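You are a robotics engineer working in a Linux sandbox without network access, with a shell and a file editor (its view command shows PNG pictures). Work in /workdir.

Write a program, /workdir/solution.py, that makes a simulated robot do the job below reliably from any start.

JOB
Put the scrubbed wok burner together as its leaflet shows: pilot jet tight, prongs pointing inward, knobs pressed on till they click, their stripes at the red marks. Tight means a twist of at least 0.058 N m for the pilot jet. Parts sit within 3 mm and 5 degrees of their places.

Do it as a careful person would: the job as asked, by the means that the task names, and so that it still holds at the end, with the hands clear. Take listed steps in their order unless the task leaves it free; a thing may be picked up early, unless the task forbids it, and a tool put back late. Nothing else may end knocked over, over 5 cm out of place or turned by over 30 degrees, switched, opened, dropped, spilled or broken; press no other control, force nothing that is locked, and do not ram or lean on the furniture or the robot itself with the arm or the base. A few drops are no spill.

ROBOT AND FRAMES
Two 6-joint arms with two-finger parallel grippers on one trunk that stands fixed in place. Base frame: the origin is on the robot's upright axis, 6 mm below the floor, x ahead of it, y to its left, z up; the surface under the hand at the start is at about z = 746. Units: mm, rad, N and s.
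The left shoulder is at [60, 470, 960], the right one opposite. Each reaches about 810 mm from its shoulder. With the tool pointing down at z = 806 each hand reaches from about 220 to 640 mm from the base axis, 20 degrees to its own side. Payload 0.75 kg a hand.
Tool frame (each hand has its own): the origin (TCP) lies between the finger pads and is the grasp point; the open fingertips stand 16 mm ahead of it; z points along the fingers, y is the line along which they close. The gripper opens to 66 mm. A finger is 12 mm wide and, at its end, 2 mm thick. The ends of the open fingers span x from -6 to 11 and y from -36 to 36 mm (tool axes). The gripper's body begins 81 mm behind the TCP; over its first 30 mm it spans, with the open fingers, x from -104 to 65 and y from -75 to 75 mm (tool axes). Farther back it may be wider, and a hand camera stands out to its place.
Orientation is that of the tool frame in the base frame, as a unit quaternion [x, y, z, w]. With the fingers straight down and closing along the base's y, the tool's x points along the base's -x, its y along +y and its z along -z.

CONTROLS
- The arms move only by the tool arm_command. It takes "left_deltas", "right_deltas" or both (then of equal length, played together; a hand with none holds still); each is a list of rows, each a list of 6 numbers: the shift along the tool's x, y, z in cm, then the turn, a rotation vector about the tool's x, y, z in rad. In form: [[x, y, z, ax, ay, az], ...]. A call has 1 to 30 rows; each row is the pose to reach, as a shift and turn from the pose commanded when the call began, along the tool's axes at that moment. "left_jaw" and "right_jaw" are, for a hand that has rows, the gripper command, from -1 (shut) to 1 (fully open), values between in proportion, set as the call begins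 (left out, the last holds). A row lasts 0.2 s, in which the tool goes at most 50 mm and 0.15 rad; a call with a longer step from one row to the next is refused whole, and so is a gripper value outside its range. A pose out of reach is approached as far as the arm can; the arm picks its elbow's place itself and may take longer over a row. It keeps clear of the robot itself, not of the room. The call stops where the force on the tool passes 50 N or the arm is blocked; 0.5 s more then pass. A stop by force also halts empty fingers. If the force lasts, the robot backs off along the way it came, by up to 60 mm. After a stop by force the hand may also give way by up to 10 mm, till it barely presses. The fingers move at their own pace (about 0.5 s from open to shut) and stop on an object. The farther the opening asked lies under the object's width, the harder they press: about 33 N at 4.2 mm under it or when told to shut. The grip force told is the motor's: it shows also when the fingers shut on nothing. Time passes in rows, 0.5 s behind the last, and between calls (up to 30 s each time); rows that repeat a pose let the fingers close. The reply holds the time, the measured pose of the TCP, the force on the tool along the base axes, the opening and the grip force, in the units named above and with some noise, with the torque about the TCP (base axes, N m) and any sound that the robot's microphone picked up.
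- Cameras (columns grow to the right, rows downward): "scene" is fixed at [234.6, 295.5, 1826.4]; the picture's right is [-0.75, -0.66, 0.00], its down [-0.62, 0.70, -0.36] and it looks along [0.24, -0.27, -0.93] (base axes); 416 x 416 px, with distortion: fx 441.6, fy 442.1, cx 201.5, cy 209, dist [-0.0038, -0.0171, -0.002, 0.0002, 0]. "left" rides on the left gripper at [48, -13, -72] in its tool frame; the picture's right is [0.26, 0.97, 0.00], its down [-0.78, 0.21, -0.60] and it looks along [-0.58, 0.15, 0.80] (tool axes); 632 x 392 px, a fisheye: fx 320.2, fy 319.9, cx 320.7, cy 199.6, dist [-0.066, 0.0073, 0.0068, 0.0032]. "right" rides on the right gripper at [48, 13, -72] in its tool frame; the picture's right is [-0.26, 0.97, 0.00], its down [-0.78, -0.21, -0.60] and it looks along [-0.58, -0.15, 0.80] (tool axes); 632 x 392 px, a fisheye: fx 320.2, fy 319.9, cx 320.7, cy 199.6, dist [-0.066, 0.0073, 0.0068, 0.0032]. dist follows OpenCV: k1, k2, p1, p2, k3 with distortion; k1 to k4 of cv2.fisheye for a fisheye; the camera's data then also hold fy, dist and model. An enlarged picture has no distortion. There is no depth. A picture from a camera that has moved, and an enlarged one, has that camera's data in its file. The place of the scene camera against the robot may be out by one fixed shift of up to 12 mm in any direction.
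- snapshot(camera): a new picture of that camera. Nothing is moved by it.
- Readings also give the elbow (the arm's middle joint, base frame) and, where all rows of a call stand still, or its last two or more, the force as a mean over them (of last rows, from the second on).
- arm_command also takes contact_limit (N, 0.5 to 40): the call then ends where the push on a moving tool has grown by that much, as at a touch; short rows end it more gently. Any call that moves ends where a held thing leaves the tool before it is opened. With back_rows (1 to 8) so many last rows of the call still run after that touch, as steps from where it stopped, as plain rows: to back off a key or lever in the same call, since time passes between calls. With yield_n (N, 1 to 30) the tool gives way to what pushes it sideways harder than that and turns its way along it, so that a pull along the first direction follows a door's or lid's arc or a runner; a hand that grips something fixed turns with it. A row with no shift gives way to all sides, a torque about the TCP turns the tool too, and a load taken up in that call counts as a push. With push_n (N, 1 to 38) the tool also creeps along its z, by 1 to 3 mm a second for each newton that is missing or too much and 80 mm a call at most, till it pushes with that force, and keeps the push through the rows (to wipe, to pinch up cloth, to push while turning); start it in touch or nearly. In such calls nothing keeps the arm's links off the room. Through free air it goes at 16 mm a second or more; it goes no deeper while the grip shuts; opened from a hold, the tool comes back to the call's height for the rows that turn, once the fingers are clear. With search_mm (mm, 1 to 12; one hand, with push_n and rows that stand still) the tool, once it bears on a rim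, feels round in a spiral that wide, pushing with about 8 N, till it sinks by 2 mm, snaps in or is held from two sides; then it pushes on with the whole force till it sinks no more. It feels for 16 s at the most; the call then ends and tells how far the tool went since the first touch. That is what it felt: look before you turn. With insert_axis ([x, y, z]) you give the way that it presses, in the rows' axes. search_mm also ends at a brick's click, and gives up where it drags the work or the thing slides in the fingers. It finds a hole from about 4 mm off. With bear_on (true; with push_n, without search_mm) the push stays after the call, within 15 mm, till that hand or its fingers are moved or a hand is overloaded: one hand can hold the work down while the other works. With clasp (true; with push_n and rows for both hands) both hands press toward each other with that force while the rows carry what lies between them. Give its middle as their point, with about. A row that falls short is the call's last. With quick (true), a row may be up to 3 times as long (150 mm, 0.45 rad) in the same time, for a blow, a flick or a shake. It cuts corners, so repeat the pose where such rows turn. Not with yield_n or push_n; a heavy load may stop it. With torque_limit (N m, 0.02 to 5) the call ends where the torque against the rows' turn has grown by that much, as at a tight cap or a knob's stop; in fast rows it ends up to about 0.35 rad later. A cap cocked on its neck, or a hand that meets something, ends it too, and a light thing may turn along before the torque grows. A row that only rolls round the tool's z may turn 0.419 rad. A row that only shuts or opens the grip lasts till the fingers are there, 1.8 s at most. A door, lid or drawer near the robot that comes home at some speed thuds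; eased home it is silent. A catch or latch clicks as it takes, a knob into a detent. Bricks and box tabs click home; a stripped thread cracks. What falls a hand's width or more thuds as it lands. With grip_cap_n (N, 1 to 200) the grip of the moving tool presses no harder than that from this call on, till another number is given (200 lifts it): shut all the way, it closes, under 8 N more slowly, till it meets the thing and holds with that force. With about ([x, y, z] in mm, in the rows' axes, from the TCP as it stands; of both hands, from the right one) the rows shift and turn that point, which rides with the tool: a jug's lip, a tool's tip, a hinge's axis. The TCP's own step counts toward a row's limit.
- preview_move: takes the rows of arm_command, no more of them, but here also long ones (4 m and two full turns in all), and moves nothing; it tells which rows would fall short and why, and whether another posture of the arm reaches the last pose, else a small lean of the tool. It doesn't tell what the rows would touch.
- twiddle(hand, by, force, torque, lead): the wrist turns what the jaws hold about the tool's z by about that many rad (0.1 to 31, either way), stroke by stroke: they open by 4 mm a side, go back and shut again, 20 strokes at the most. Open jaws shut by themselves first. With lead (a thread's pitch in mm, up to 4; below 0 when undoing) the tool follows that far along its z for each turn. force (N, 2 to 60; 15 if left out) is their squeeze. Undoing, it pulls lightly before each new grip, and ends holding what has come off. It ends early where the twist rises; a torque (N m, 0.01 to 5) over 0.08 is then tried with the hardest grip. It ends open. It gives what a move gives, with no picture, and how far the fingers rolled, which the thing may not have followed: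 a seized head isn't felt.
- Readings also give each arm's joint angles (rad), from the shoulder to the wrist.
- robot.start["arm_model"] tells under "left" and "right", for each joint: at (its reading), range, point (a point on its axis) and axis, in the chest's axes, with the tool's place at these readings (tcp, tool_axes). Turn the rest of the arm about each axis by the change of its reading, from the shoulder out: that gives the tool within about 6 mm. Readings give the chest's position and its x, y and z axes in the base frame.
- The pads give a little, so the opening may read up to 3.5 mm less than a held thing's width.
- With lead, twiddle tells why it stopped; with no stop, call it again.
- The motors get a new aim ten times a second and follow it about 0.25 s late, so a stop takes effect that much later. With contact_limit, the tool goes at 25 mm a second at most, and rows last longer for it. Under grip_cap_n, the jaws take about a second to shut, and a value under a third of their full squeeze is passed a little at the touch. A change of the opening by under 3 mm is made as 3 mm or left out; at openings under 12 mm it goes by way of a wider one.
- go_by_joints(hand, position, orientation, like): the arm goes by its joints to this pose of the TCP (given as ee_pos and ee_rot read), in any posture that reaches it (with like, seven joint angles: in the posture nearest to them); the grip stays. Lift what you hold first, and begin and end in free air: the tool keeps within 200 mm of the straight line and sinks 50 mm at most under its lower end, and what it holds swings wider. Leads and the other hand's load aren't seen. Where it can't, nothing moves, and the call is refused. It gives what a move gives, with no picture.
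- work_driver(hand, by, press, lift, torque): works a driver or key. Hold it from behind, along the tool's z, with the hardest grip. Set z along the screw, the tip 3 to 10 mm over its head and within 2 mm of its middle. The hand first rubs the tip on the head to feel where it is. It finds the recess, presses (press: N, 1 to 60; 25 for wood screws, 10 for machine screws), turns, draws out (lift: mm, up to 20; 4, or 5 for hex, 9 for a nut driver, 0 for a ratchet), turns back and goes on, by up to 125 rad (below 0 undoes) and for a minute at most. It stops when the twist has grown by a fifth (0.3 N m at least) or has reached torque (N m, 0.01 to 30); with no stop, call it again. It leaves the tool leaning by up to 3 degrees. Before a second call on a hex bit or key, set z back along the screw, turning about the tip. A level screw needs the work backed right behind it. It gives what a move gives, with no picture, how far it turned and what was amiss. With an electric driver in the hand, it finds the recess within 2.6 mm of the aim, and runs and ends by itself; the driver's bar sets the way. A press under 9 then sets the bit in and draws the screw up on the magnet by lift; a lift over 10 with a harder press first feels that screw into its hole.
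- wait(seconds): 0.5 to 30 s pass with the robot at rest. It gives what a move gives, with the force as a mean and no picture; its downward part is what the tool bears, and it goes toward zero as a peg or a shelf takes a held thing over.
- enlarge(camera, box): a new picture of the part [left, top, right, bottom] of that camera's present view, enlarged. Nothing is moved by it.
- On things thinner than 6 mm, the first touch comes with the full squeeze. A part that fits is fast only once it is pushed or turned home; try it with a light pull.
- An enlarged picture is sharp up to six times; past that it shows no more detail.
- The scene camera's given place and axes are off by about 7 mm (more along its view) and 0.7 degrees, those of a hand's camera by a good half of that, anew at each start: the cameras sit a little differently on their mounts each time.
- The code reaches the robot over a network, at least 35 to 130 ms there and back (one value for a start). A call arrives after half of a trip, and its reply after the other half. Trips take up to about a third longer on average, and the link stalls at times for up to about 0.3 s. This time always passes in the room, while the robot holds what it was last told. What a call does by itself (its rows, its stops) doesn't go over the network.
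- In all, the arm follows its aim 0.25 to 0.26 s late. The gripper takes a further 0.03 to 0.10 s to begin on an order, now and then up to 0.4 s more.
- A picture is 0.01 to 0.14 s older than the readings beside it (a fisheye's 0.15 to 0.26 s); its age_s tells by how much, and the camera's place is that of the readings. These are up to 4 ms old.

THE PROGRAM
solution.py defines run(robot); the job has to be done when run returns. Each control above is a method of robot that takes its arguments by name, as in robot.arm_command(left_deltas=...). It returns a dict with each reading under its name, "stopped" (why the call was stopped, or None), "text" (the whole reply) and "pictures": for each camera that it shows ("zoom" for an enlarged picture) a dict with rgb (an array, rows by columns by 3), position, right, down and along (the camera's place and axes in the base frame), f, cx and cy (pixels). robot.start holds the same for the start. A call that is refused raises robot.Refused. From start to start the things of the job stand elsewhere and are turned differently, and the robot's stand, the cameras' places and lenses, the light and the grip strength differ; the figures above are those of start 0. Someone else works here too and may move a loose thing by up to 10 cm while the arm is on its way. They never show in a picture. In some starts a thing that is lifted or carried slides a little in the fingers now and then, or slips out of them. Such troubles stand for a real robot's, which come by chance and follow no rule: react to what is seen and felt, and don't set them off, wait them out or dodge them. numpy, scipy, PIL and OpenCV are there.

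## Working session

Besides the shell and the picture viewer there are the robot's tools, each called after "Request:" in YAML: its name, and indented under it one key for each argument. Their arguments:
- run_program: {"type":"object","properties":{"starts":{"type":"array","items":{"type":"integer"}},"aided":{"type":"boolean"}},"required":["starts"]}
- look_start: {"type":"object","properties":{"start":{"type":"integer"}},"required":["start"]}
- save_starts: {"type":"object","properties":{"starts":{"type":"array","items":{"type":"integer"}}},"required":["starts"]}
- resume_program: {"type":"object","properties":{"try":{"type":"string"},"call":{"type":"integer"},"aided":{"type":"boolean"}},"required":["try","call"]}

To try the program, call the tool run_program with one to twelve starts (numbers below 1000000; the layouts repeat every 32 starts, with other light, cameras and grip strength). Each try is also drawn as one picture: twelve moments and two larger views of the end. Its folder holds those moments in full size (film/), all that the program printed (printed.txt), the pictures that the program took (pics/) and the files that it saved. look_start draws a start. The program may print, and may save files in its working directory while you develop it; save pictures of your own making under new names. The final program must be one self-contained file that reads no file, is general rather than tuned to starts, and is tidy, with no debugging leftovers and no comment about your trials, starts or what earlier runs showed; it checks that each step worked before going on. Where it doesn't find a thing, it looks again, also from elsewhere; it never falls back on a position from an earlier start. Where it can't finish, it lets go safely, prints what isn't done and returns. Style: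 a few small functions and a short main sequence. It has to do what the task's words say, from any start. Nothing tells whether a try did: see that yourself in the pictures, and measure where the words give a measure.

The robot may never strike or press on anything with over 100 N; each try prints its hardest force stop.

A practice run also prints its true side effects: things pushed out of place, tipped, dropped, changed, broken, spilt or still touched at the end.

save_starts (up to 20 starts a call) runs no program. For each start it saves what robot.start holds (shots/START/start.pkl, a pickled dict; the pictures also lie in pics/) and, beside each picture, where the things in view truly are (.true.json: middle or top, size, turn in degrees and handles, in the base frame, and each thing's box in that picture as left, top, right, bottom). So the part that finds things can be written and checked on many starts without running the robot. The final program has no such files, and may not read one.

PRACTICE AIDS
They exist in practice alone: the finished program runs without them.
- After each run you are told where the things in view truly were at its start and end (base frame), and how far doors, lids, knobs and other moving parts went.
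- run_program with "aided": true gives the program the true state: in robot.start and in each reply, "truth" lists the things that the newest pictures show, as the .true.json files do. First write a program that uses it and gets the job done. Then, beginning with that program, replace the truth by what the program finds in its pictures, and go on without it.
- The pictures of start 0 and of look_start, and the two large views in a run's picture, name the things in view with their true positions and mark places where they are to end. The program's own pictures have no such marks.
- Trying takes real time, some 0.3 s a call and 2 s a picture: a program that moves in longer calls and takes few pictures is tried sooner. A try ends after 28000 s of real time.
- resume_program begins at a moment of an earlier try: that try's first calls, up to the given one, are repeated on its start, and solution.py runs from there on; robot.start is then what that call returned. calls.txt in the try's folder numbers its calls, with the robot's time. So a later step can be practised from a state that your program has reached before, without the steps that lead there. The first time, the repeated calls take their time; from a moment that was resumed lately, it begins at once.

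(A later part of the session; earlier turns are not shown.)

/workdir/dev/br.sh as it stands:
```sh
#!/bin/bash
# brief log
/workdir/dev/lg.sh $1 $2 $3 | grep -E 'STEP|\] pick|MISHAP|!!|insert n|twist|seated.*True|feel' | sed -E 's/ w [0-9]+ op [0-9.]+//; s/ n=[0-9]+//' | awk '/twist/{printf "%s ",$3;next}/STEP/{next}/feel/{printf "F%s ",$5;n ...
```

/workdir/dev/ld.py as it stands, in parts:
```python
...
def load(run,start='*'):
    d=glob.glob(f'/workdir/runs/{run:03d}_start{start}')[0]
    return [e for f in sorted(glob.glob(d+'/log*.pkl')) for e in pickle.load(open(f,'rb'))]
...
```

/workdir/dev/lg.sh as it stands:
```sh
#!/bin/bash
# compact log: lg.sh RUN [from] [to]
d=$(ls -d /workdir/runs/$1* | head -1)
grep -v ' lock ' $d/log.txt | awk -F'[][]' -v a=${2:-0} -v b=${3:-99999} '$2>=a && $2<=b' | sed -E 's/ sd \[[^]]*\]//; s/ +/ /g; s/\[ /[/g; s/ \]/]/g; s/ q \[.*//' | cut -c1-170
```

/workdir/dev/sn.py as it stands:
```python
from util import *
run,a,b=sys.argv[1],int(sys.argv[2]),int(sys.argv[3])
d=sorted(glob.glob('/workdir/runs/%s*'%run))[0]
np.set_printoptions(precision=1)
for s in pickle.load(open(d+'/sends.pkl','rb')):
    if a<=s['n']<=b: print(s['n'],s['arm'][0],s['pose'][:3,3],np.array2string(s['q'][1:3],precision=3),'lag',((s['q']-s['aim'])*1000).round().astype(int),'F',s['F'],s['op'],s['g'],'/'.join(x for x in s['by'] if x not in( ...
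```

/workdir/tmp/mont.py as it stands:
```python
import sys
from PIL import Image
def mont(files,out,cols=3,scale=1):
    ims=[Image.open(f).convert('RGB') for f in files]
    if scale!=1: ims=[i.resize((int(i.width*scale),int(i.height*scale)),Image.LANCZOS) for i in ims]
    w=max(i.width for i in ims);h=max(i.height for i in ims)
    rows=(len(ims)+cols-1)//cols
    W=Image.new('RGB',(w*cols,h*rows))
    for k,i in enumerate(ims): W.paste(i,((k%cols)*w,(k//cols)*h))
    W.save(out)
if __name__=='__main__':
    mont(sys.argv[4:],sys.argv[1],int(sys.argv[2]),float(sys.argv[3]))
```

```bash
cd /workdir && for s in 0 1 5 9 13 21; do echo "== $s"; dev/br.sh 032_start$s; done
```

```text
== 0

[59] pick pilot jet right slant 50 up cost 4.4 last [-64. -0. 6.] time 86.1 real 135 F1.6 [91] insert True [0.8 0.9 0.6 0.] [94] seated True [0.8 -0.3 1.2 0.] 0.00/-154 0.01/113 0.02/21 0.00/-68 0.04/-151 0.05/118 0.03/30 0.01/-64 0.05/-151 0.00/116 0.01/29 0.09/-65 0.01/-149 0.02/-153 0.00/-153 -0.03/-153 0.03/-153 
[211] pick inner burner right slant 15 up cost 3.6 stand [-260. -0. -57.] time 363.9 real 537 
[246] pick inner burner left slant 30 up cost 0.7 last [-0. 0. 0.] time 425.4 real 608 F1.2 [277] insert True [2.3 0.8 1.6 0.] [280] seated True [2.2 0.3 2. 0.] 
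[283] pick flame crown right slant 45 down cost 11.3 stand [-260. -160. -57.] time 470.8 real 670 
[319] pick flame crown left slant 30 up cost 0.6 last [0. 0. 32.8] time 524.8 real 730 F4.3 [347] insert True [0.3 3.5 0.7 0.] [350] seated True [0.2 0.4 0.2 0.] 
[353] pick burner ring right slant 35 up cost 4.9 stand [-260. -80. -57.] time 566.3 real 786 [373] !! stopped in row 5 (right hand): the arm was blocked; the commanded pose is now the measured one ['stopped in row 5 (right hand): the arm was blocked; the commande [374] MISHAP the right arm was stopped 
[384] pick burner ring right slant 15 up cost 3.3 stand [-260. -80. -57.] time 607.4 real 849 [402] !! stopped in row 4 (right hand): the held thing left the tool; the commanded pose is now the measured one ['stopped in row 4 (right hand): the held thing left the  [403] MISHAP the right arm was stopped 
[408] pick burner ring right slant 5 up cost 3.3 stand [-260. -80. -57.] time 636.6 real 891 
[444] pick burner ring left slant 25 up cost 0.4 last [-0. -0. -0.] time 697.5 real 958 [468] !! stopped in row 30 (left hand): the held thing left the tool; the commanded pose is now the measured one ['heard: thud', 'stopped in row 30 (left hand): the held  [469] MISHAP the left arm was stopped 
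== 1

[59] pick pilot jet right slant 85 down cost 6.5 stand [-260. -160. -49.5] time 94.1 real 139 
[85] pick pilot jet right slant 50 up cost 3.4 last [-64. 0. 6.] time 125.1 real 178 F-0.5 [114] insert True [0.9 0.9 0.2 0.] [117] seated True [1.6 -0.3 2.7 0.] 0.03/115 0.00/22 0.03/-72 0.04/-158 0.00/107 0.02/25 -0.04/-68 0.05/-158 0.07/107 0.06/22 0.08/-75 0.03/-158 0.07/133 0.02/133 -0.05/133 0.16/133 -0.04/133 
[236] pick inner burner right slant 35 up cost 1.7 last [0. 0. 0.] time 405.3 real 606 F0.4 [269] insert True [2. 1.1 1.6 0.] [277] seated True [0.8 0.3 0.4 0.] 
[280] pick flame crown right slant 35 up cost 1.8 last [0. 0. 32.8] time 471.8 real 696 F0.9 [313] insert True [1.5 0.9 0.7 0.] [316] seated True [1.5 0.5 0. 0.] 
[319] pick burner ring right slant 35 up cost 1.1 last [-0. -0. -0.] time 521.8 real 764 [335] !! stopped in row 5 (right hand): the arm was blocked; the commanded pose is now the measured one ['stopped in row 5 (right hand): the arm was blocked; the commande [336] MISHAP the right arm was stopped 
[347] pick burner ring right slant 35 up cost 1.1 last [-0. 0. -0.] time 556.9 real 814 [362] !! stopped in row 5 (right hand): the arm was blocked; the commanded pose is now the measured one ['stopped in row 5 (right hand): the arm was blocked; the commande [363] MISHAP the right arm was stopped 
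[374] pick burner ring right slant 35 up cost 1.1 last [-0. 0. -0.] time 588.6 real 862 [390] !! stopped in row 4 (right hand): the held thing left the tool; the commanded pose is now the measured one ['stopped in row 4 (right hand): the held thing left the  [391] MISHAP the right arm was stopped 
== 5

[57] pick pilot jet right slant 55 up cost 3.3 last [-64. 0. 6.] time 84.7 real 133 F8.4 [88] insert True [1.1 1.4 0.2 0.] [91] seated True [0.6 -0.1 1.4 0.] 0.03/174 0.06/77 0.02/-20 0.07/-104 -0.03/160 0.03/77 -0.02/-21 -0.01/-103 -0.01/153 -0.01/66 0.09/-28 0.02/-112 0.05/173 0.07/173 0.20/173 0.23/173 0.21/173 
[210] pick inner burner right slant 35 up cost 2.3 last [0. 0. 0.] time 357.8 real 528 [213] MISHAP the inner burner is no longer there 
[231] pick inner burner right slant 35 up cost 2.3 last [0. 0. 0.] time 388.8 real 561 F0.1 [262] insert True [1.8 1.1 1. 0.] [270] seated True [1.1 0.5 0.4 0.] 
[273] pick flame crown right slant 35 up cost 2.2 last [0. 0. 32.8] time 458.7 real 659 F4.6 [304] insert True [1. 0.8 0.4 0.] [307] seated True [0.7 0.2 0.3 0.] 
[310] pick burner ring right slant 35 up cost 1.1 last [-0. 0. -0.] time 520.4 real 739 [325] !! stopped in row 2 (right hand): the held thing left the tool; the commanded pose is now the measured one ['stopped in row 2 (right hand): the held thing left the  [326] MISHAP the right arm was stopped 
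[343] pick burner ring right slant 35 up cost 1.1 last [0. -0. -0.] time 562.9 real 790 [360] !! stopped in row 5 (right hand): the arm was blocked; the commanded pose is now the measured one ['stopped in row 5 (right hand): the arm was blocked; the commande [361] MISHAP the right arm was stopped 
== 9

[57] pick pilot jet right slant 60 up cost 4.0 last [-64. -0. 6.] time 93.3 real 128 [69] MISHAP the grip missed the pilot jet 
[88] pick pilot jet right slant 60 up cost 4.1 last [-64. -0. 6.] time 145.3 real 179 [103] !! stopped in row 5 (right hand): the held thing left the tool; the commanded pose is now the measured one ['stopped in row 5 (right hand): the held thing left the  [104] MISHAP the right arm was stopped 
[121] pick pilot jet right slant 65 up cost 4.2 last [-64. 0. 6.] time 201.5 real 235 F1.9 [148] insert True [0.4 0.5 0.7 0.] [151] seated True [1.5 0. 2.6 0.] [168] !! stopped in row 19 (left hand): the held thing left the tool; the commanded pose is now the measured one ['stopped in row 19 (left hand): the held thing left the  [169] MISHAP the left arm was stopped 
== 13

[57] pick pilot jet right slant 65 up cost 5.4 last [-64. -0. 6.] time 100.8 real 141 F0.3 [84] insert True [1.4 0.9 0.4 0.] [87] seated True [1.1 -0.3 2.4 0.] 0.13/19 -0.04/-71 0.01/-154 0.12/114 0.00/26 0.00/-67 0.03/-155 0.03/113 -0.05/25 0.03/-67 0.02/-152 0.04/117 0.01/33 0.09/19 0.23/19 0.14/19 0.16/19 
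[204] pick inner burner right slant 10 up cost 5.5 stand [-260. -80. -57.] time 388.7 real 558 
[236] pick inner burner left slant 45 up cost 2.6 last [0. 0. 0.] time 440.7 real 615 F-0.5 [267] insert True [0.8 1.2 1. 0.] [270] seated True [2.6 0.5 2.9 0.] 
[273] pick flame crown right slant 35 up cost 6.3 stand [-260. 80. -57.] time 487.1 real 683 
[305] pick flame crown left slant 40 up cost 1.8 last [-0. 0. 32.8] time 542.3 real 745 F0.2 [335] insert True [2.5 0.8 0.7 0.] [338] seated True [0.9 0.4 0.2 0.] 
[341] pick burner ring right slant 50 up cost 3.8 last [0. 0. 0.] time 599.6 real 808 [380] insert True [1. 4.3 2.1 0.] [386] MISHAP the burner ring is out of reach [395] seated True [0.7 0.6 0.1 0.] 
[398] pick flame ring right slant 45 up cost 4.9 last [-0. 0. 26.] time 681.2 real 929 [422] insert True [1.2 1.6 0.3 0.] [425] seated True [0.3 0.3 2. 0.] 
[428] pick wind guard left slant 30 up cost 0.8 last [0. 0. -0.] time 725.2 real 994 F0.0 [461] insert True [1. -0.2 1.1 0.] [464] seated True [0.5 0.2 0.4 0.] 
[467] pick wok prong left slant 45 up cost 6.6 last [71.4 71.4 0.] time 777.5 real 1066 F0.0 [504] insert True [1. 0.1 0.9 0.1] 
[510] pick wok prong left slant 45 up cost 4.7 last [71.4 71.4 0.] time 840.3 real 1155 [525] !! stopped in row 6 (left hand): the arm was blocked; the commanded pose is now the measured one ['stopped in row 6 (left hand): the arm was blocked; the commanded  [526] MISHAP the left arm was stopped 
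[536] pick wok prong left slant 45 up cost 5.1 last [71.4 71.4 0.] time 877.9 real 1208 F4.5 [565] insert False [2. 15.9 0.9 0.1] F7.2 [579] insert False [4.2 15.8 0.4 0.3] F5.6 [599] insert False [5.8 16.4 1.5 1.] F-0.4 [621] insert True [3.5 0.8 2.9 1.4] 
[627] pick wok prong left slant 45 up cost 4.9 last [71.4 71.4 0.] time 987.5 real 1393 F4.6 [665] insert False [1. 16. 2.4 0.4] F4.7 [678] insert False [1.8 16.1 0.5 0.3] F0.7 [696] insert True [0.7 0.5 0. 0.3] 
[702] pick wok prong left slant 45 up cost 4.9 last [71.4 71.4 0.] time 1075.6 real 1539 F5.1 [734] insert False [1.1 10.3 0.4 0.3] F6.7 [747] insert False [0.8 12.9 0.7 0.6] F-1.1 [767] insert True [0.3 0.4 0.5 2.4] 
[773] pick wok prong left slant 45 up cost 4.9 last [71.4 71.4 0.] time 1161.1 real 1663 F1.2 [804] insert True [1.5 5.2 0.6 0.2] [807] seated True [0.3 -0.4 0.6 0.] 
[810] pick wok prong left slant 10 down cost 21.8 stand [-71.4 71.4 -0.] time 1210.4 real 1714 F1.0 [846] insert True [1.4 -0.4 0.5 0.] 
[854] pick wok prong right slant 55 down cost 14.8 last [71.4 -71.4 0.] time 1272.7 real 1785 F2.2 [886] insert False [0.7 8. 5.6 2.5] F7.6 [906] insert False [1.7 13.3 10.4 1.4] F7.3 [931] insert False [1. 15.9 4.7 0.] F2.7 [952] insert False [0.5 16.2 7. 0.5] F8.7 [972] insert False [5.1 16.6 5.7 1.1] F8.7 [1006] insert False [1.4 10.2 5.8 1.] F3.2 [1025] insert False [1.8 16.3 5.2 1.] [1025] MISHAP the wok prong does not go in 
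== 21

[60] pick pilot jet right slant 50 up cost 3.5 last [-64. 0. 6.] time 96.5 real 134 F0.8 [85] insert True [0.4 0.9 1.3 0.] [88] seated True [0.6 -0.1 1.6 0.] 0.01/169 0.01/78 0.06/-16 0.04/-107 -0.05/161 0.01/67 0.01/-21 0.06/-113 0.06/157 0.02/67 0.03/-22 0.01/-114 0.06/170 0.10/170 0.13/170 0.14/170 0.04/170 
[203] pick inner burner right slant 35 up cost 1.1 last [0. 0. 0.] time 343.3 real 489 F0.2 [234] insert True [2.4 1.6 2.3 0.] [240] seated True [1.2 0.3 0.4 0.] 
[243] pick flame crown right slant 30 up cost 1.0 last [0. 0. 32.8] time 404.2 real 575 F0.0 [269] insert True [1.2 0.9 0.4 0.] [272] seated True [1.4 0.2 0.1 0.] 
[275] pick burner ring right slant 30 up cost 0.6 last [0. -0. -0.] time 447.8 real 636 [291] !! stopped in row 5 (right hand): the arm was blocked; the commanded pose is now the measured one ['stopped in row 5 (right hand): the arm was blocked; the commande [292] MISHAP the right arm was stopped 
[302] pick burner ring right slant 30 up cost 0.6 last [0. -0. -0.] time 480.0 real 688 [320] !! stopped in row 5 (right hand): the arm was blocked; the commanded pose is now the measured one ['stopped in row 5 (right hand): the arm was blocked; the commande [321] MISHAP the right arm was stopped 
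[331] pick burner ring right slant 30 up cost 0.3 last [0. 0. 0.] time 513.5 real 740 [347] !! stopped in row 5 (right hand): the arm was blocked; the commanded pose is now the measured one ['stopped in row 5 (right hand): the arm was blocked; the commande [348] MISHAP the right arm was stopped 
```

```bash
cd /workdir && dev/lg.sh 032_start1 316 392 | cut -c1-150; cd dev; python sn.py 032_start1 325 337
```

```text
[316] track flame crown 0.93 moved [0.9 1.2 0.5 -0. -0. -0.1] at [0.9 1.2 33.3] t0.0 truth[-0.4 0.4 -0.8] t0
[316] seated n=0 True [1.5 0.5 0. 0.]
[316] KEPT
[316] STEP burner ring
[319] track burner ring 0.86 moved [0.5 1.2 -0. 0.7 -0.4 1.4] at [101.2 -304.6 -44.1] t0.9 truth[0.2 0.7 -0.4] t0
[319] seated n=0 False [321. -44.1 0.9 0.]
[319] pick burner ring right slant 35 up w 4 op 65.7 cost 1.1 last [-0. -0. -0.] time 521.8 real 764
[322] track burner ring 0.86 moved [-0.6 -0.6 -0.7 -0.1 0.5 0.1] at [100.5 -305.3 -44.8] t0.4 truth[0.8 1.3 0.3] t0
[328] lower n=4 False F 1.7/0.0 [-0.2 1.1 -0.7] [0.4 0.1 -0.]
[330] lower n=2 True F 5.3/0.0 [1.3 1.4 6.3] [0.3 -0.3 0.3]
[332] jaws n=1 0 3.1 33.2
[334] track burner ring 0.82 moved [0. 1.7 -0.9 -1.2 2.2 1.1] at [84.4 -317.5 -37.7] t2.5 truth[1.6 0.6 -0.8] t3
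[334] place burner ring right slant 35 up w 4 op 3.1 cost 1.1 last [-0. -0. -0.] time 539.2 real 789
[335] !! stopped in row 5 (right hand): the arm was blocked; the commanded pose is now the measured one ['stopped in row 5 (right hand): the arm was b
[336] MISHAP the right arm was stopped
[336] KEPT
[341] lower n=2 True F 5.3/-4.3 [1.9 0.5 191.1] [0.1 -0.7 -0.1]
[347] track burner ring 0.75 moved [2.4 7.6 -6.5 1.3 -2.6 4.3] at [87.5 -309.5 -44.2] t0.4 truth[1. 0.1 -0.3] t0
[347] seated n=0 False [321.7 -44.2 0.4 0.]
[347] pick burner ring right slant 35 up w 4 op 66.0 cost 1.1 last [-0. 0. -0.] time 556.9 real 814
[350] track burner ring 0.85 moved [0.2 -0.5 -0.3 -0.2 0.1 0.4] at [87.7 -310.1 -44.5] t0.4 truth[0.8 0.6 0.] t0
[355] lower n=3 False F 1.6/1.0 [0.4 -0.5 -0.4] [-0.2 -0.1 -0.]
[357] lower n=2 True F 6.0/1.0 [0.4 -0.4 6.] [0.2 -0.2 -0.]
[359] jaws n=1 0 3.7 33.1
[361] track burner ring 0.85 moved [0.9 -2.7 -1.3 -0.6 1.7 -0.2] at [75.3 -329.7 -38.6] t2.2 truth[1.1 0.6 -1.9] t3
[361] place burner ring right slant 36 up w 4 op 3.1 cost 1.1 last [-0. 0. -0.] time 572.5 real 839
[362] !! stopped in row 5 (right hand): the arm was blocked; the commanded pose is now the measured one ['stopped in row 5 (right hand): the arm was b
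[363] MISHAP the right arm was stopped
[363] KEPT
[368] lower n=2 True F 4.2/-3.9 [1.9 0.9 187.5] [0.5 -0.7 0.]
[374] track burner ring 0.76 moved [3.4 2.8 -4.6 0.7 -2.4 0.7] at [79.5 -326.8 -43.2] t0.3 truth[2.6 0. -1.3] t0
[374] seated n=0 False [336.3 -43.2 0.3 0.]
[374] pick burner ring right slant 35 up w 4 op 66.0 cost 1.1 last [-0. 0. -0.] time 588.6 real 862
[377] track burner ring 0.85 moved [1. -0.9 -0.6 -0.1 -0.2 0.3] at [80.6 -327.7 -43.8] t0.6 truth[1.6 0.9 -0.7] t0
[383] lower n=4 False F 1.1/0.0 [-0.3 0.2 -0.6] [0.1 0.3 0.2]
[385] lower n=2 True F 3.6/0.0 [1.1 0.2 5.7] [0.2 -0.3 -0.2]
[387] jaws n=1 0 4.0 33.3
[389] track burner ring 0.87 moved [-1. -1.6 -4.3 -0.7 5.4 -0.] at [62.6 -343.4 -37.7] t5.5 truth[1.4 0.9 -1.7] t6
[389] place burner ring right slant 35 up w 4 op 3.7 cost 1.1 last [-0. 0. -0.] time 604.7 real 885
[390] !! stopped in row 4 (right hand): the held thing left the tool; the commanded pose is now the measured one ['stopped in row 4 (right hand): the 
[391] MISHAP the right arm was stopped
[391] KEPT
325 r [  62.9 -315.2    6.9] [1.181 0.748] lag [ 4  7  2  4 -3  3] F [-0.9, -1.3, 0.1] 16.1 0.0 pick/lower/nudge
326 r [  64.7 -314.9    3.3] [1.186 0.75 ] lag [ 2  8  4  4  5 -2] F [-1.8, -1.8, 0.9] 16.1 0.1 pick/lower/nudge
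327 r [  65.7 -313.8    0.4] [1.191 0.749] lag [ 2  8  3 -4  4  0] F [0.3, -0.2, 0.7] 16.1 0.2 pick/lower/nudge
328 r [  64.9 -312.6   -2.7] [1.194 0.75 ] lag [2 8 3 2 0 0] F [-1.1, -1.9, 1.7] 16.1 0.0 pick/lower/nudge
329 r [  64.9 -312.2   -3.7] [1.2   0.743] lag [ 4  9 -4  8  9 -5] F [-1.8, -0.7, 2.5] 16.1 0.2 pick/lower/nudge
330 r [  66.3 -312.3   -3.8] [1.198 0.749] lag [ 3  1  2  4  2 -5] F [-1.4, 0.0, 5.3] 16.1 0.4 pick/lower/nudge
331 r [  66.2 -312.3   -3.7] [1.198 0.747] lag [ 4 15 -1  3  6 -8] F [-2.7, -0.3, 3.0] 16.1 0.0 deliver/pick/ease
332 r [  67.5 -313.6   -2.9] [1.199 0.744] lag [  1  16  -4   1   6 -11] F [0.1, 2.0, 7.0] 3.1 33.2 deliver/pick/jaws
333 r [  52.3 -327.3    5.4] [1.104 0.903] lag [  1  56   7  13  -2 -10] F [6.4, 3.8, -7.9] 3.1 33.0 deliver/pick/lift
336 r [  51.5 -324.1    7.1] [1.1   0.902] lag [-2 33 13 10  4 -4] F [-2.1, -2.3, -5.6] 3.1 33.0 deliver/place/travel
337 l [-332.3  474.4  202.5] [-0.355  2.055] lag [-2  8 15 -3 -6 -2] F [2.0, 0.7, 0.3] 66.0 0.1 recover/let_go
```

```bash
cd /workdir && dev/lg.sh 032_start0 350 470 | cut -c1-150; cd dev; python sn.py 032_start0 455 470
```

```text
[350] track flame crown 0.92 moved [-0.1 0.2 0.4 -0. 0.2 -0.1] at [-0.1 0.2 33.2] t0.2 truth[-0.3 0. -1.7] t0
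[350] seated n=0 True [0.2 0.4 0.2 0.]
[350] KEPT
[350] STEP burner ring
[353] track burner ring 0.76 moved [1.8 -1.8 -0. -2.3 -1.2 -1.] at [113. -372.4 -43.5] t13.2 truth[1.2 1.3 -2.5] t13
[353] seated n=0 False [389.1 -43.5 13.2 0.]
[353] pick burner ring right slant 35 up w 4 op 65.8 cost 4.9 stand [-260. -80. -57.] time 566.3 real 786
[356] track burner ring 0.78 moved [0.5 0.1 -0.7 0.3 -0. 0.7] at [113.5 -372.2 -44.3] t13.5 truth[0.6 1.3 -1.8] t13
[362] lower n=4 False F 1.0/1.4 [0.9 -0.5 0.2] [-0.2 -0.6 0.1]
[365] lower n=3 True F 4.9/1.4 [2.9 -1.2 5.4] [-0.1 -1.2 0.2]
[367] jaws n=1 0 3.7 33.3
[372] track burner ring 0.71 moved [0.6 -1.7 -4.1 -6. -0.7 2.3] at [31.9 -381.8 -42.5] t6.9 truth[-0.2 0.5 -2.9] t6
[372] place burner ring right slant 35 up w 4 op 3.2 cost 4.9 stand [-260. -80. -57.] time 588.4 real 819
[373] !! stopped in row 5 (right hand): the arm was blocked; the commanded pose is now the measured one ['stopped in row 5 (right hand): the arm was b
[374] MISHAP the right arm was stopped
[374] KEPT
[378] lower n=1 True F -1.7/-4.9 [1.6 -1.5 195.1] [0.2 -0.4 -0.5]
[384] track burner ring 0.77 moved [-0.3 1.2 -4.5 4.4 -0.4 0.7] at [31.7 -379.3 -46.8] t11.3 truth[1.2 0.2 -0.3] t11
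[384] seated n=0 False [380.6 -46.8 11.3 0.]
[384] pick burner ring right slant 15 up w 4 op 65.8 cost 3.3 stand [-260. -80. -57.] time 607.4 real 849
[387] track burner ring 0.73 moved [1. -0.8 -0.2 0.2 -0.3 1.2] at [32.7 -380.1 -47.] t11.5 truth[0.2 1. -0.2] t11
[392] lower n=3 False F 0.7/0.9 [-0.6 0.3 0.3] [-0.1 0.5 -0.1]
[395] lower n=3 True F 5.5/0.9 [1.4 0.1 4.1] [-0.1 0.1 -0.2]
[397] jaws n=1 0 4.1 33.3
[401] track burner ring 0.67 moved [-0.8 -1.5 -1.6 -3.2 1.4 -2.9] at [-27.6 -390.1 -38.4] t8.4 truth[-0.1 0.4 -3.9] t6
[401] place burner ring right slant 13 up w 4 op 4.7 cost 3.3 stand [-260. -80. -57.] time 629.0 real 880
[402] !! stopped in row 4 (right hand): the held thing left the tool; the commanded pose is now the measured one ['stopped in row 4 (right hand): the 
[403] MISHAP the right arm was stopped
[403] KEPT
[408] track burner ring 0.73 moved [5.7 -3.9 -7.4 1. -0.8 -0.] at [-21.7 -393.8 -45.8] t9.3 truth[0.9 1.6 -3.5] t9
[408] seated n=0 False [394.4 -45.8 9.3 0.]
[408] pick burner ring right slant 5 up w 4 op 10.0 cost 3.3 stand [-260. -80. -57.] time 636.6 real 891
[412] track burner ring 0.71 moved [1. 0.8 -1.8 0.2 -0.3 -2.] at [-20.5 -392.9 -47.6] t9.5 truth[-0.1 0.8 -1.7] t9
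[418] lower n=4 False F 1.9/0.8 [-0.9 0.4 -0.8] [-0.1 0.1 0.]
[421] lower n=3 True F 4.1/0.8 [-0.4 0.4 1.5] [-0.1 -0. -0.]
[423] jaws n=1 0 4.2 33.1
[425] track burner ring 0.63 moved [-1.3 -1. -1.9 -0.3 2.9 -3.1] at [-43.2 -396.8 -41.3] t9.4 truth[0.2 -0.2 -1.] t10
[425] place burner ring right slant 6 up w 4 op 4.2 cost 3.3 stand [-260. -80. -57.] time 658.9 real 915
[435] lower n=5 True F -2.2/-5.4 [1.4 1.4 10.] [0.3 -0.4 0.]
[439] track burner ring 0.65 moved [1.1 2.4 -1. 0.1 -0.1 0.6] at [-258.9 -77.6 -58.] t0.1 truth[1. 0.3 0.5] t0
[439] seated n=0 False [270.2 -58. 0.1 0.]
[444] track burner ring 0.63 moved [0.1 0.2 0.1 0.1 -0.1 -0.3] at [-258.8 -77.3 -57.9] t0.3 truth[0.9 0.1 0.4] t0
[444] seated n=0 False [270.1 -57.9 0.3 0.]
[444] pick burner ring left slant 25 up w 4 op 66.0 cost 0.4 last [-0. -0. -0.] time 697.5 real 958
[447] track burner ring 0.74 moved [-0.7 -0.4 0.7 0. 0. 0.4] at [-259.5 -77.7 -57.3] t0.3 truth[1.7 0.5 -0.2] t0
[452] lower n=3 False F 1.6/0.5 [-1. 0.3 -1.2] [-0. 0.3 0.4]
[454] lower n=2 True F 7.4/0.5 [-0.3 -1. 5.6] [-0.5 0.3 0.4]
[456] jaws n=1 0 4.2 32.6
[466] track burner ring 0.58 moved [1.3 -1.7 -0.9 -1.1 -1.8 0.] at [-346.9 80.2 -53.5] t1.1 truth[1.3 -0.5 -1.] t1
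[466] place burner ring left slant 26 up w 4 op 4.3 cost 0.4 last [-0. -0. -0.] time 722.6 real 987
[468] !! stopped in row 30 (left hand): the held thing left the tool; the commanded pose is now the measured one ['heard: thud', 'stopped in row 30 (l
[469] MISHAP the left arm was stopped
[469] KEPT
455 l [-225.2  -86.9  -14.5] [1.147 0.826] lag [ 0 27 14 -7  6  0] F [-3.8, 3.9, 0.4] 15.6 0.0 deliver/pick/ease
456 l [-224.8  -87.5  -14.5] [1.146 0.83 ] lag [  2  26  18 -14  -1  18] F [1.0, -0.2, 1.5] 4.2 32.6 deliver/pick/jaws
457 l [-237.9  -68.1  -14.7] [1.075 0.972] lag [-2 75  3 -2 10  8] F [5.5, -5.4, -6.4] 4.3 33.0 deliver/pick/lift
458 l [-247.2  -49.8  -14.6] [1.009 1.106] lag [ 0 73  6 -6  9 15] F [4.3, -4.8, -6.9] 4.3 32.9 deliver/pick/lift
459 l [-257.4  -31.3  -14.5] [0.945 1.233] lag [-1 68 14 -6  4 15] F [4.4, -4.4, -7.3] 4.3 33.5 deliver/pick/lift
460 l [-266.6  -14.1  -14. ] [0.891 1.339] lag [-1 67 11 -7  5 15] F [3.2, -4.6, -8.1] 4.3 33.0 deliver/pick/lift
461 l [-276.3    3.7  -13.6] [0.837 1.446] lag [  0  64  16 -13   0  23] F [3.7, -3.3, -7.3] 4.3 32.8 deliver/pick/lift
462 l [-285.    20.6  -13.2] [0.791 1.537] lag [  0  66  10 -12   2  24] F [2.7, -2.4, -8.2] 4.3 33.0 deliver/pick/lift
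463 l [-294.3   38.4  -12.7] [0.744 1.628] lag [  1  65   9 -12   5  25] F [3.5, -3.5, -8.6] 4.3 32.6 deliver/pick/lift
464 l [-303.3   55.5  -12.2] [0.7   1.711] lag [ 0 65  4 -3  7 19] F [2.4, -3.2, -7.4] 4.3 33.1 deliver/pick/lift
465 l [-313.4   71.8  -10.4] [0.653 1.796] lag [-2 60  4 -9  6 22] F [2.6, -3.5, -8.7] 4.3 32.8 deliver/pick/lift
469 l [-24.2  27.2 229.7] [0.783 0.73 ] lag [ 0 33 11  0  5 -1] F [-0.4, 0.5, -1.6] 0.0 25.7 deliver/place/travel
```

```bash
cd /workdir && dev/lg.sh 032_start13 464 810 | grep -v 'jaws\|KEPT' | sed -E 's/ moved \[[^]]*\]//; s/wok prong/P/' | cut -c1-130
```

```text
[464] track wind guard 0.76 at [0.5 0.1 0.2] t0.4 truth[-1.1 1.1 -0.2] t0
[464] seated n=0 True [0.5 0.2 0.4 0.]
[464] STEP P
[467] track P 0.90 at [-146.9 228.5 -45.6] t0.1 truth[1.9 2.4 0.5] t0
[467] seated n=0 False [268.9 -45.6 0.1 135.8]
[467] pick P left slant 45 up w 55 op 66.0 cost 6.6 last [71.4 71.4 0.] time 777.5 real 1066
[470] track P 0.93 at [-147.1 228.5 -45.9] t0.1 truth[2. 2.3 0.9] t0
[479] lower n=7 False F 0.6/-0.4 [-0.2 -0. -2.4] [-0.2 0.1 -0.2]
[483] track P 0.83 at [-147.1 226.9 -21.2] t0.4 truth[2.9 2.6 1.2] t0
[483] place P left slant 45 up w 55 op 54.6 cost 6.6 last [71.4 71.4 0.] time 795.4 real 1084
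[487] track P 0.69 at [72.1 70.4 55.5] t0.4 truth[-0.7 0.8 0.5] t0
[494] lower n=6 False F -0.6/-0.5 [-0.1 0.1 -0.2] [-0.2 0.1 -0.2]
[497] feel n=3 True F 0.0 [70.4 71.7 8.]
[502] lower n=5 True F 3.6/-0.5 [0. -1. 2.9] [-0.3 -0.1 -0.6]
[504] track P 0.62 at [70.7 70.7 0.1] t0.9 truth[-0.1 0.3 0.7] t1
[504] insert n=18 True [1. 0.1 0.9 0.1]
[507] track P 0.71 at [68.2 75. 0.8] t4.7 truth[1.2 -1.7 0.4] t3
[507] seated n=0 False [4.8 0.8 4.7 1.8]
[510] track P 0.62 at [67.6 75.8 0.9] t4.9 truth[2. -2.4 0.3] t3
[510] seated n=0 False [5.8 0.9 4.9 1.8]
[510] pick P left slant 45 up w 55 op 64.7 cost 4.7 last [71.4 71.4 0.] time 840.3 real 1155
[513] track P 0.69 at [69. 74.9 0.6] t5.0 truth[0.8 -1.5 0.7] t3
[522] lower n=7 False F 1.3/0.9 [0.4 -0.3 -0.1] [-0. -0.2 -0.3]
[525] !! stopped in row 6 (left hand): the arm was blocked; the commanded pose is now the measured one ['stopped in row 6 (left ha
[526] MISHAP the left arm was stopped
[528] lower n=1 True F 8.2/3.5 [1.1 -0.6 199.3] [-0.4 -0.6 -0.1]
[536] track P 0.69 at [63.9 80.8 -1.9] t0.3 truth[-0.6 1.2 1.9] t0
[536] seated n=0 False [12. -1.9 0.3 1.9]
[536] pick P left slant 45 up w 55 op 64.7 cost 5.1 last [71.4 71.4 0.] time 877.9 real 1208
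[539] track P 0.68 at [65. 85.9 2.2] t4.4 truth[-2.7 0.3 -1.] t0
[546] lower n=5 False F 1.2/1.0 [-0.7 0.2 0.7] [0. 0.3 0.4]
[550] track P 0.69 at [66.5 75.5 21.8] t1.1 truth[-3.2 6.7 0.2] t1
[550] place P left slant 40 up w 55 op 55.0 cost 5.1 last [71.4 71.4 0.] time 896.6 real 1227
[553] track P 0.72 at [73.7 70.5 58.4] t0.8 truth[-3.8 5.8 0.7] t1
[560] lower n=6 False F -1.9/-1.8 [0.3 0.4 -0.5] [0.1 0. 0.1]
[563] feel n=3 False F 4.5 [72.6 70.1 15.9]
[565] track P 0.70 at [72.9 70.1 15.9] t0.9 truth[-3.1 5.1 0.2] t1
[565] insert n=13 False [2. 15.9 0.9 0.1]
[567] track P 0.76 at [71.3 72. 28.6] t0.3 truth[-4.1 5.7 0.3] t0
[572] lower n=4 False F -2.0/-0.9 [0.1 -0.3 -0.9] [-0.3 0.1 0.]
[577] feel n=5 False F 7.2 [75.5 68.9 16.]
[579] track P 0.70 at [74.6 68.7 15.8] t0.4 truth[-3.4 5.4 0.1] t1
[579] insert n=14 False [4.2 15.8 0.4 0.3]
[581] track P 0.74 at [70.8 73. 27.8] t0.1 truth[-4.2 5.7 0.3] t0
[584] track P 0.75 at [72.9 72.7 28.6] t0.9 truth[-5.8 5.2 0.7] t0
[592] lower n=7 False F -1.9/-0.9 [-0. 0.4 -1.6] [-0.1 -0.1 0.2]
[596] feel n=4 False F 5.6 [75.5 68.2 16.6]
[598] track P 0.69 at [74.8 67.3 16.5] t1.4 truth[-5.6 7.4 -0.4] t1
[599] track P 0.75 at [75.4 67.2 16.4] t1.5 truth[-6. 7.6 -0.3] t1
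[599] insert n=20 False [5.8 16.4 1.5 1.]
[601] track P 0.77 at [70.9 71.7 29.1] t0.4 truth[-5.5 7.9 -0.2] t0
[602] track P 0.75 at [71.1 72. 29.6] t0.1 truth[-5.6 7.7 -0.6] t0
[608] lower n=5 False F -1.7/-1.3 [-0.4 -0. -1.2] [0.3 0.5 -0.2]
[610] feel n=2 True F -0.4 [69.4 74. 9.]
[615] lower n=5 True F 1.8/-1.3 [-0.5 1.5 3.5] [-0.1 0.4 -0.]
[617] track P 0.63 at [68.8 73.9 0.5] t2.6 truth[-5.9 7.8 0.4] t3
[620] track P 0.55 at [69.2 74.1 0.8] t2.9 truth[-6.7 8.1 0.1] t3
[621] insert n=22 True [3.5 0.8 2.9 1.4]
[624] track P 0.77 at [68.6 73.8 -0.9] t0.6 truth[-6.5 8.1 0.7] t0
[624] seated n=0 False [3.7 -0.9 0.6 0.8]
[627] track P 0.66 at [65.7 77.1 -0.2] t2.0 truth[-4.6 6. 0.2] t0
[627] seated n=0 False [8. -0.2 2. 1.4]
[627] pick P left slant 45 up w 55 op 64.9 cost 4.9 last [71.4 71.4 0.] time 987.5 real 1393
[630] track P 0.70 at [67.5 79.4 1.1] t3.8 truth[-6.1 5.7 -0.3] t0
[640] lower n=8 False F 0.7/1.4 [-1. 0.3 -4.4] [0.2 -0.1 -0.4]
[644] track P 0.73 at [68.1 73.4 24.] t1.9 truth[-5.7 7.9 1.1] t2
[644] place P left slant 39 up w 55 op 54.6 cost 4.9 last [71.4 71.4 0.] time 1009.0 real 1416
[647] track P 0.73 at [71.1 71.6 56.6] t0.2 truth[-6.5 8.1 0.3] t0
[661] lower n=13 False F 0.1/-0.9 [-0.3 -0.6 -3.8] [-0.2 0.2 0.3]
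[663] feel n=2 False F 4.6 [73.5 70. 16.1]
[665] track P 0.72 at [71. 72.3 16.] t2.4 truth[-6.1 7.5 -0.] t2
[665] insert n=19 False [1. 16. 2.4 0.4]
[667] track P 0.77 at [70.1 73.6 29.3] t1.6 truth[-6.5 8. -0.4] t2
[673] lower n=4 False F -1.1/-1.3 [-0.3 -0.5 0.1] [-0. 0.1 0.]
[676] feel n=3 False F 4.7 [72. 69.2 16.2]
[678] track P 0.71 at [71.5 69.7 16.1] t0.5 truth[-5.7 7.9 -0.1] t1
[678] insert n=13 False [1.8 16.1 0.5 0.3]
[680] track P 0.76 at [69.9 71.5 29.2] t0.7 truth[-5.9 7.5 0.7] t1
[681] track P 0.76 at [72.6 69.2 29.6] t0.9 truth[-8.5 9.3 0.2] t1
[685] lower n=2 False F -1.8/-1.3 [-1. 0. -0.2] [0.3 0.4 0.1]
[689] feel n=4 True F 0.7 [71.7 71.7 7.8]
[693] lower n=4 True F 2.3/-1.3 [1.3 0.1 3.8] [-0.4 -0.4 0.1]
[695] track P 0.66 at [71.9 71.8 0.4] t0.1 truth[-8.3 10.2 -0.3] t0
[696] track P 0.60 at [72.1 71.5 0.5] t0.0 truth[-8.5 10.3 -0.5] t0
[696] insert n=18 True [0.7 0.5 0. 0.3]
[699] track P 0.71 at [68.2 74.7 -0.6] t3.5 truth[-6.9 9.1 0.6] t0
[699] seated n=0 False [4.6 -0.6 3.5 1.5]
[702] track P 0.66 at [68.5 75.5 0.2] t3.4 truth[-6.8 8.5 -0.] t0
[702] seated n=0 False [5. 0.2 3.4 1.4]
[702] pick P left slant 45 up w 55 op 64.7 cost 4.9 last [71.4 71.4 0.] time 1075.6 real 1539
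[705] track P 0.74 at [69.7 73.3 -0.7] t2.6 truth[-7.7 9.9 0.7] t0
[713] lower n=6 False F 1.0/1.7 [-0. 0.3 0.1] [-0.1 -0.3 0.]
[717] track P 0.73 at [72.8 70.3 49.9] t1.2 truth[-8.6 10.2 0.2] t1
[717] place P left slant 41 up w 55 op 54.8 cost 4.9 last [71.4 71.4 0.] time 1095.5 real 1560
[720] track P 0.72 at [71. 71.5 54.] t0.1 truth[-8.3 10.5 1.] t0
[728] lower n=7 False F -1.4/-1.3 [0.1 0.5 -1.9] [0. -0.2 0.1]
[732] feel n=4 False F 5.1 [73.6 70.4 13.]
[734] track P 0.66 at [70.8 72.3 10.3] t0.4 truth[-7.6 9.6 0.6] t0
[734] insert n=15 False [1.1 10.3 0.4 0.3]
[736] track P 0.75 at [70. 72.1 29.3] t0.1 truth[-7.4 9.8 0.7] t0
[742] lower n=5 False F -1.8/-1.6 [-0.5 0.7 -1.] [-0. -0. 0.3]
[745] feel n=3 False F 6.7 [72.1 70.4 13.3]
[747] track P 0.68 at [70.7 71.2 12.9] t0.7 truth[-7.8 9.8 1.] t0
[747] insert n=13 False [0.8 12.9 0.7 0.6]
[749] track P 0.75 at [70.8 71.5 30.8] t0.6 truth[-7.7 9.2 0.3] t1
[750] track P 0.70 at [72.3 71.7 31.2] t0.7 truth[-9.8 9.9 -0.] t1
[755] lower n=3 False F -0.8/0.0 [-0.1 0.2 0.5] [0.1 -0.1 0.1]
[758] feel n=3 True F -1.1 [72. 71.8 10.7]
[763] lower n=5 True F 3.2/0.0 [1.5 0.2 3.2] [-0.2 -0.5 0.2]
[765] track P 0.63 at [71.4 71.7 -0.] t0.3 truth[-8.3 9.5 -0.] t1
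[766] track P 0.63 at [71.7 71.6 0.4] t0.5 truth[-8.4 9.5 -0.4] t0
[767] insert n=20 True [0.3 0.4 0.5 2.4]
[770] track P 0.71 at [68.9 75.3 -0.] t3.4 truth[-7.2 8.8 0.3] t0
[770] seated n=0 False [4.6 -0. 3.4 1.7]
[773] track P 0.66 at [68.3 75.4 0.3] t3.1 truth[-6.5 8.4 -0.1] t0
[773] seated n=0 False [5.1 0.3 3.1 1.4]
[773] pick P left slant 45 up w 55 op 64.7 cost 4.9 last [71.4 71.4 0.] time 1161.1 real 1663
[776] track P 0.69 at [69.1 74.8 -0.1] t3.2 truth[-7.3 9.2 0.3] t0
[784] lower n=6 False F 1.6/1.1 [-0.8 -0.1 -0.3] [0.1 -0.1 -0.]
[788] track P 0.76 at [71.4 71.1 47.4] t0.1 truth[-8.8 9.7 0.6] t0
[788] place P left slant 41 up w 55 op 54.8 cost 4.9 last [71.4 71.4 0.] time 1181.1 real 1682
[791] track P 0.73 at [70.9 71.7 54.1] t0.1 truth[-8.4 10.3 -0.1] t0
[798] lower n=6 False F -0.9/-2.8 [0.2 -0.6 0.2] [0. 0.2 -0.1]
[801] feel n=3 True F 1.2 [71.1 71. 8.5]
[802] lower n=1 True F 0.0/-2.8 [-0.2 -0.8 9.8] [-0.1 0.3 -0.3]
[804] track P 0.69 at [70. 71.7 5.2] t0.6 truth[-7.8 9.4 0.7] t0
[804] insert n=14 True [1.5 5.2 0.6 0.2]
[807] track P 0.73 at [71.1 71.3 -0.4] t0.6 truth[-7.9 9.8 0.3] t0
[807] seated n=0 True [0.3 -0.4 0.6 0.]
[807] STEP P
[810] track P 0.90 at [-133.6 173.8 -45.4] t0.5 truth[-11.1 5.4 0.4] t0
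[810] seated n=0 False [319.6 -45.4 0.5 136.8]
[810] pick P left slant 10 down w 12 op 64.7 cost 21.8 stand [-71.4 71.4 -0.] time 1210.4 real 1714
```

```bash
cd /workdir && cat dev/p1.py | head -40; python - <<'E'
import json
for s in range(32):
    T=json.load(open(f'/workdir/shots/{s}/pics/000_scene.true.json'))['things']
    t=[t for t in T if 'body' in t['name']][0]
    print(s,[round(v) for v in t['centre']],round(t['yaw']+90),end=' | ')
E
```

```text
import sys;sys.path.insert(0,"/tmp")
from core import *
import json,time,sys
np.set_printoptions(suppress=True,linewidth=200,precision=1)
class A:
    def __init__(s,n,W): s.name=n;s.base=W@shift(60,470 if n=='L' else -470,960)
    def solve(s,T): return backward(inv(s.base)@T)
def layout(s):
    seen={}
    for c in ['scene','left','right']:
        for th in json.load(open(f'/workdir/shots/{s}/pics/000_{c}.true.json'))['things']: seen[(th['name'],tuple(th['centre']))]=th
    b=[t for t in seen.values() if 'body' in t['name']][0]
    W=inv(shift(*b['centre'][:2],b['foot_top_z'][0]+45)@turn('z',(b['yaw']+90)*DEG)@shift(17.5));P=[]
    for k in (JET,INNER,CROWN,RING,FLAME,GUARD,KNOB):
        for t in seen.values():
            if t['name']==k.name:
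                T=shift(*t['centre'])@turn('z',(t['yaw']+90)*DEG)@turn('y',np.pi/2*(k is JET))@shift(*-k.shape.middle);P.append([k,W@T])
    return W,P+[[PRONG,T] for T in HOLDERS]
SEATS=[(JET,STUD@shift(z=10)),(INNER,shift(z=1)),(CROWN,shift(z=34)),(RING,shift(z=1)),(FLAME,shift(z=31)),(GUARD,ORIGIN)]+[(PRONG,T) for T in SOCKETS]+[(KNOB,T@shift(z=3)) for T in SHAFTS]
if __name__=='__main__':
  for s in range(32):
    W,P=layout(s);arms=[A('L',W),A('R',W)];done=[];o=[];t0=time.time()
    for kind,seat in SEATS:
        best=(np.inf,);bp=(np.inf,);bk=(np.inf,)
        for p in P:
            if p[0] is not kind or any(p is d for d in done): continue
            ter=Terrain([(k.shape,T) for k,T in P if T is not p[1]])
            for a in arms:
                c1,_=options(a,kind,p[1]@kind.alike,ter);c2,_=options(a,kind,seat@kind.alike,ter)
                f=lambda c:(c.min(),a.name,c.argmin(),p)
                best=min(best,f(c1+c2),key=lambda x:x[0]);bp=min(bp,f(c2),key=lambda x:x[0]);bk=min(bk,f(c1),key=lambda x:x[0])
            last=p
        def d(b):
            if len(b)==1: return 'XXXX'
            g=kind.grips[b[2]];return '%s%02d%s%s%.0f'%(b[1],round(np.degrees(np.arccos(-g['pose'][2,2]))),'u' if g['pose'][2,0]>0 else 'd','.~=#'[g['penalty']],b[0])
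        o.append('%-7s'%d(best) if len(best)>1 else '['+d(bk)+'>'+d(bp)+']')
        p=best[3] if len(best)>1 else last;p[1]=seat;done.append(p)
    print('%2d'%s,' '.join(o),flush=True)
  print(time.time()-t0)
0 [586, 78, 789] 6 | 1 [548, 9, 789] -2 | 2 [553, -19, 789] -4 | 3 [544, -22, 785] -6 | 4 [537, 34, 776] -2 | 5 [526, 29, 777] 2 | 6 [609, 41, 790] -6 | 7 [560, 38, 783] 5 | 8 [606, 27, 775] 3 | 9 [602, 17, 792] -7 | 10 [552, 79, 776] -5 | 11 [544, -54, 786] -4 | 12 [535, 60, 785] -3 | 13 [594, 27, 788] 3 | 14 [557, 78, 782] 5 | 15 [564, 40, 784] -1 | 16 [563, 15, 784] 0 | 17 [568, 66, 777] 3 | 18 [537, -48, 789] -4 | 19 [551, 16, 782] -4 | 20 [534, 9, 776] 3 | 21 [542, -18, 785] 0 | 22 [528, 37, 777] 6 | 23 [543, 32, 788] -1 | 24 [523, 103, 775] 3 | 25 [548, 8, 793] -4 | 26 [549, 63, 788] 2 | 27 [630, -108, 776] -3 | 28 [582, 52, 777] 3 | 29 [552, 129, 775] 6 | 30 [613, 41, 786] 3 | 31 [591, -76, 773] 3 | 
```

```bash
cd /workdir && grep ' lock ' runs/032_start13/log.txt | awk -F'[][]' '$2>=480 && $2<=700' | sed -E 's/ +/ /g' | cut -c1-100; cd runs/032_start13; python ../../tmp/mont.py /tmp/m.png 3 0.8 o0487.jpg o0507.jpg o0553.jpg o0567.jpg o0584.jpg o0599.jpg
```

```text
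[487] lock 0.73 [-0.7 0.4 -0.1 0. 0. 0.3] sd [0.5 0.4 0.4]
[504] lock 0.65 [-0.4 0.4 0. -0. 0. 0.3] sd [0.2 0.2 0.5]
[507] lock 0.74 [-0.6 0.4 0.1 0.2 0.1 0.2] sd [0.3 0.3 0.4]
[510] lock 0.72 [-0.7 0.9 -0.1 -0.1 -0.2 0.3] sd [0.1 0.2 0.3]
[513] lock 0.75 [-0.7 0.3 -0.2 0. -0. 0.4] sd [0.3 0.3 0.4]
[536] lock 0.20 [-1.5 -1.7 0.4 -0. 0. 0.1] sd [0.2 0.4 0.5]
[539] lock 0.48 [-3.9 2.5 -0.2 0. 0.1 -0.7] sd [0.5 0.6 0.7]
[550] lock 0.53 [ 0. 3.9 0.1 0.1 -0. -0.7] sd [0.5 0.5 0.5]
[553] lock 0.58 [-0.7 -0.1 -0.2 0. 0. 0. ] sd [0.6 0.5 0.5]
[565] lock 0.62 [-0.1 -0.3 -0.5 0. -0.1 -0.2] sd [0.3 0.3 0.5]
[567] lock 0.64 [-0.4 -0.2 -0.1 0.1 -0. -0. ] sd [0.5 0.4 0.5]
[579] lock 0.60 [-0.4 -0.1 -0. 0. -0. -0. ] sd [0.4 0.3 0.5]
[581] lock 0.63 [-0.6 -0.1 -0.1 0.1 -0. -0. ] sd [0.5 0.4 0.5]
[584] lock 0.51 [-0.7 1.1 -0.1 -0.1 -0.1 1.1] sd [0.6 0.8 0.6]
[598] lock 0.61 [-1.8 -0. -0.1 -0. -0. 0.3] sd [0.4 0.3 0.5]
[599] lock 0.47 [ 0.6 -0.4 0.3 0.1 -0.1 0.6] sd [0.6 0.7 0.7]
[601] lock 0.67 [-0.3 0.2 0.2 0. 0. 0.3] sd [0.4 0.3 0.5]
[602] lock 0.52 [ 1. 0.1 -0.2 0.2 -0.2 -0.1] sd [0.7 0.8 0.6]
[617] lock 0.63 [-0.1 0.4 -0.4 -0. -0.1 0.2] sd [0.3 0.3 0.5]
[620] lock 0.46 [ 0.1 -0.4 -0. 0. -0. 0.1] sd [0.4 0.5 0.4]
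[624] lock 0.64 [-0.3 0.3 0. 0.1 -0. 0.3] sd [0.3 0.3 0.5]
[627] lock 0.51 [-0.3 0.7 0. -0.1 -0.2 0.2] sd [0.1 0.3 0.4]
[630] lock 0.63 [-0.7 0.9 -0.2 0.1 -0. 0.5] sd [0.4 0.4 0.5]
[644] lock 0.64 [-0.4 0.3 -0. 0.1 0. 0.2] sd [0.5 0.4 0.5]
[647] lock 0.62 [-0.5 0.1 -0.2 0.1 -0. 0.3] sd [0.5 0.4 0.5]
[665] lock 0.60 [-0.4 0.4 -0.4 0. -0. 0.2] sd [0.3 0.3 0.5]
[667] lock 0.64 [-0.6 0.5 -0.2 0.1 0. 0.2] sd [0.4 0.3 0.5]
[678] lock 0.60 [-0.4 0.1 -0. -0. 0. 0.1] sd [0.3 0.3 0.5]
[680] lock 0.64 [-0.3 0.1 -0.3 -0. -0. 0.1] sd [0.4 0.3 0.5]
[681] lock 0.57 [-1.6 2.4 1.4 -0.1 -0.5 2.2] sd [0.3 0.3 0.3]
[695] lock 0.65 [-0.3 -0.9 0.2 0. -0. 0.1] sd [0.3 0.2 0.5]
[696] lock 0.51 [ 0.6 -0.1 0.9 -0.1 -0.1 0.5] sd [0.3 0.6 0.4]
[699] lock 0.71 [-0.3 -0.9 0.1 0.2 0.1 0.1] sd [0.3 0.3 0.4]
```

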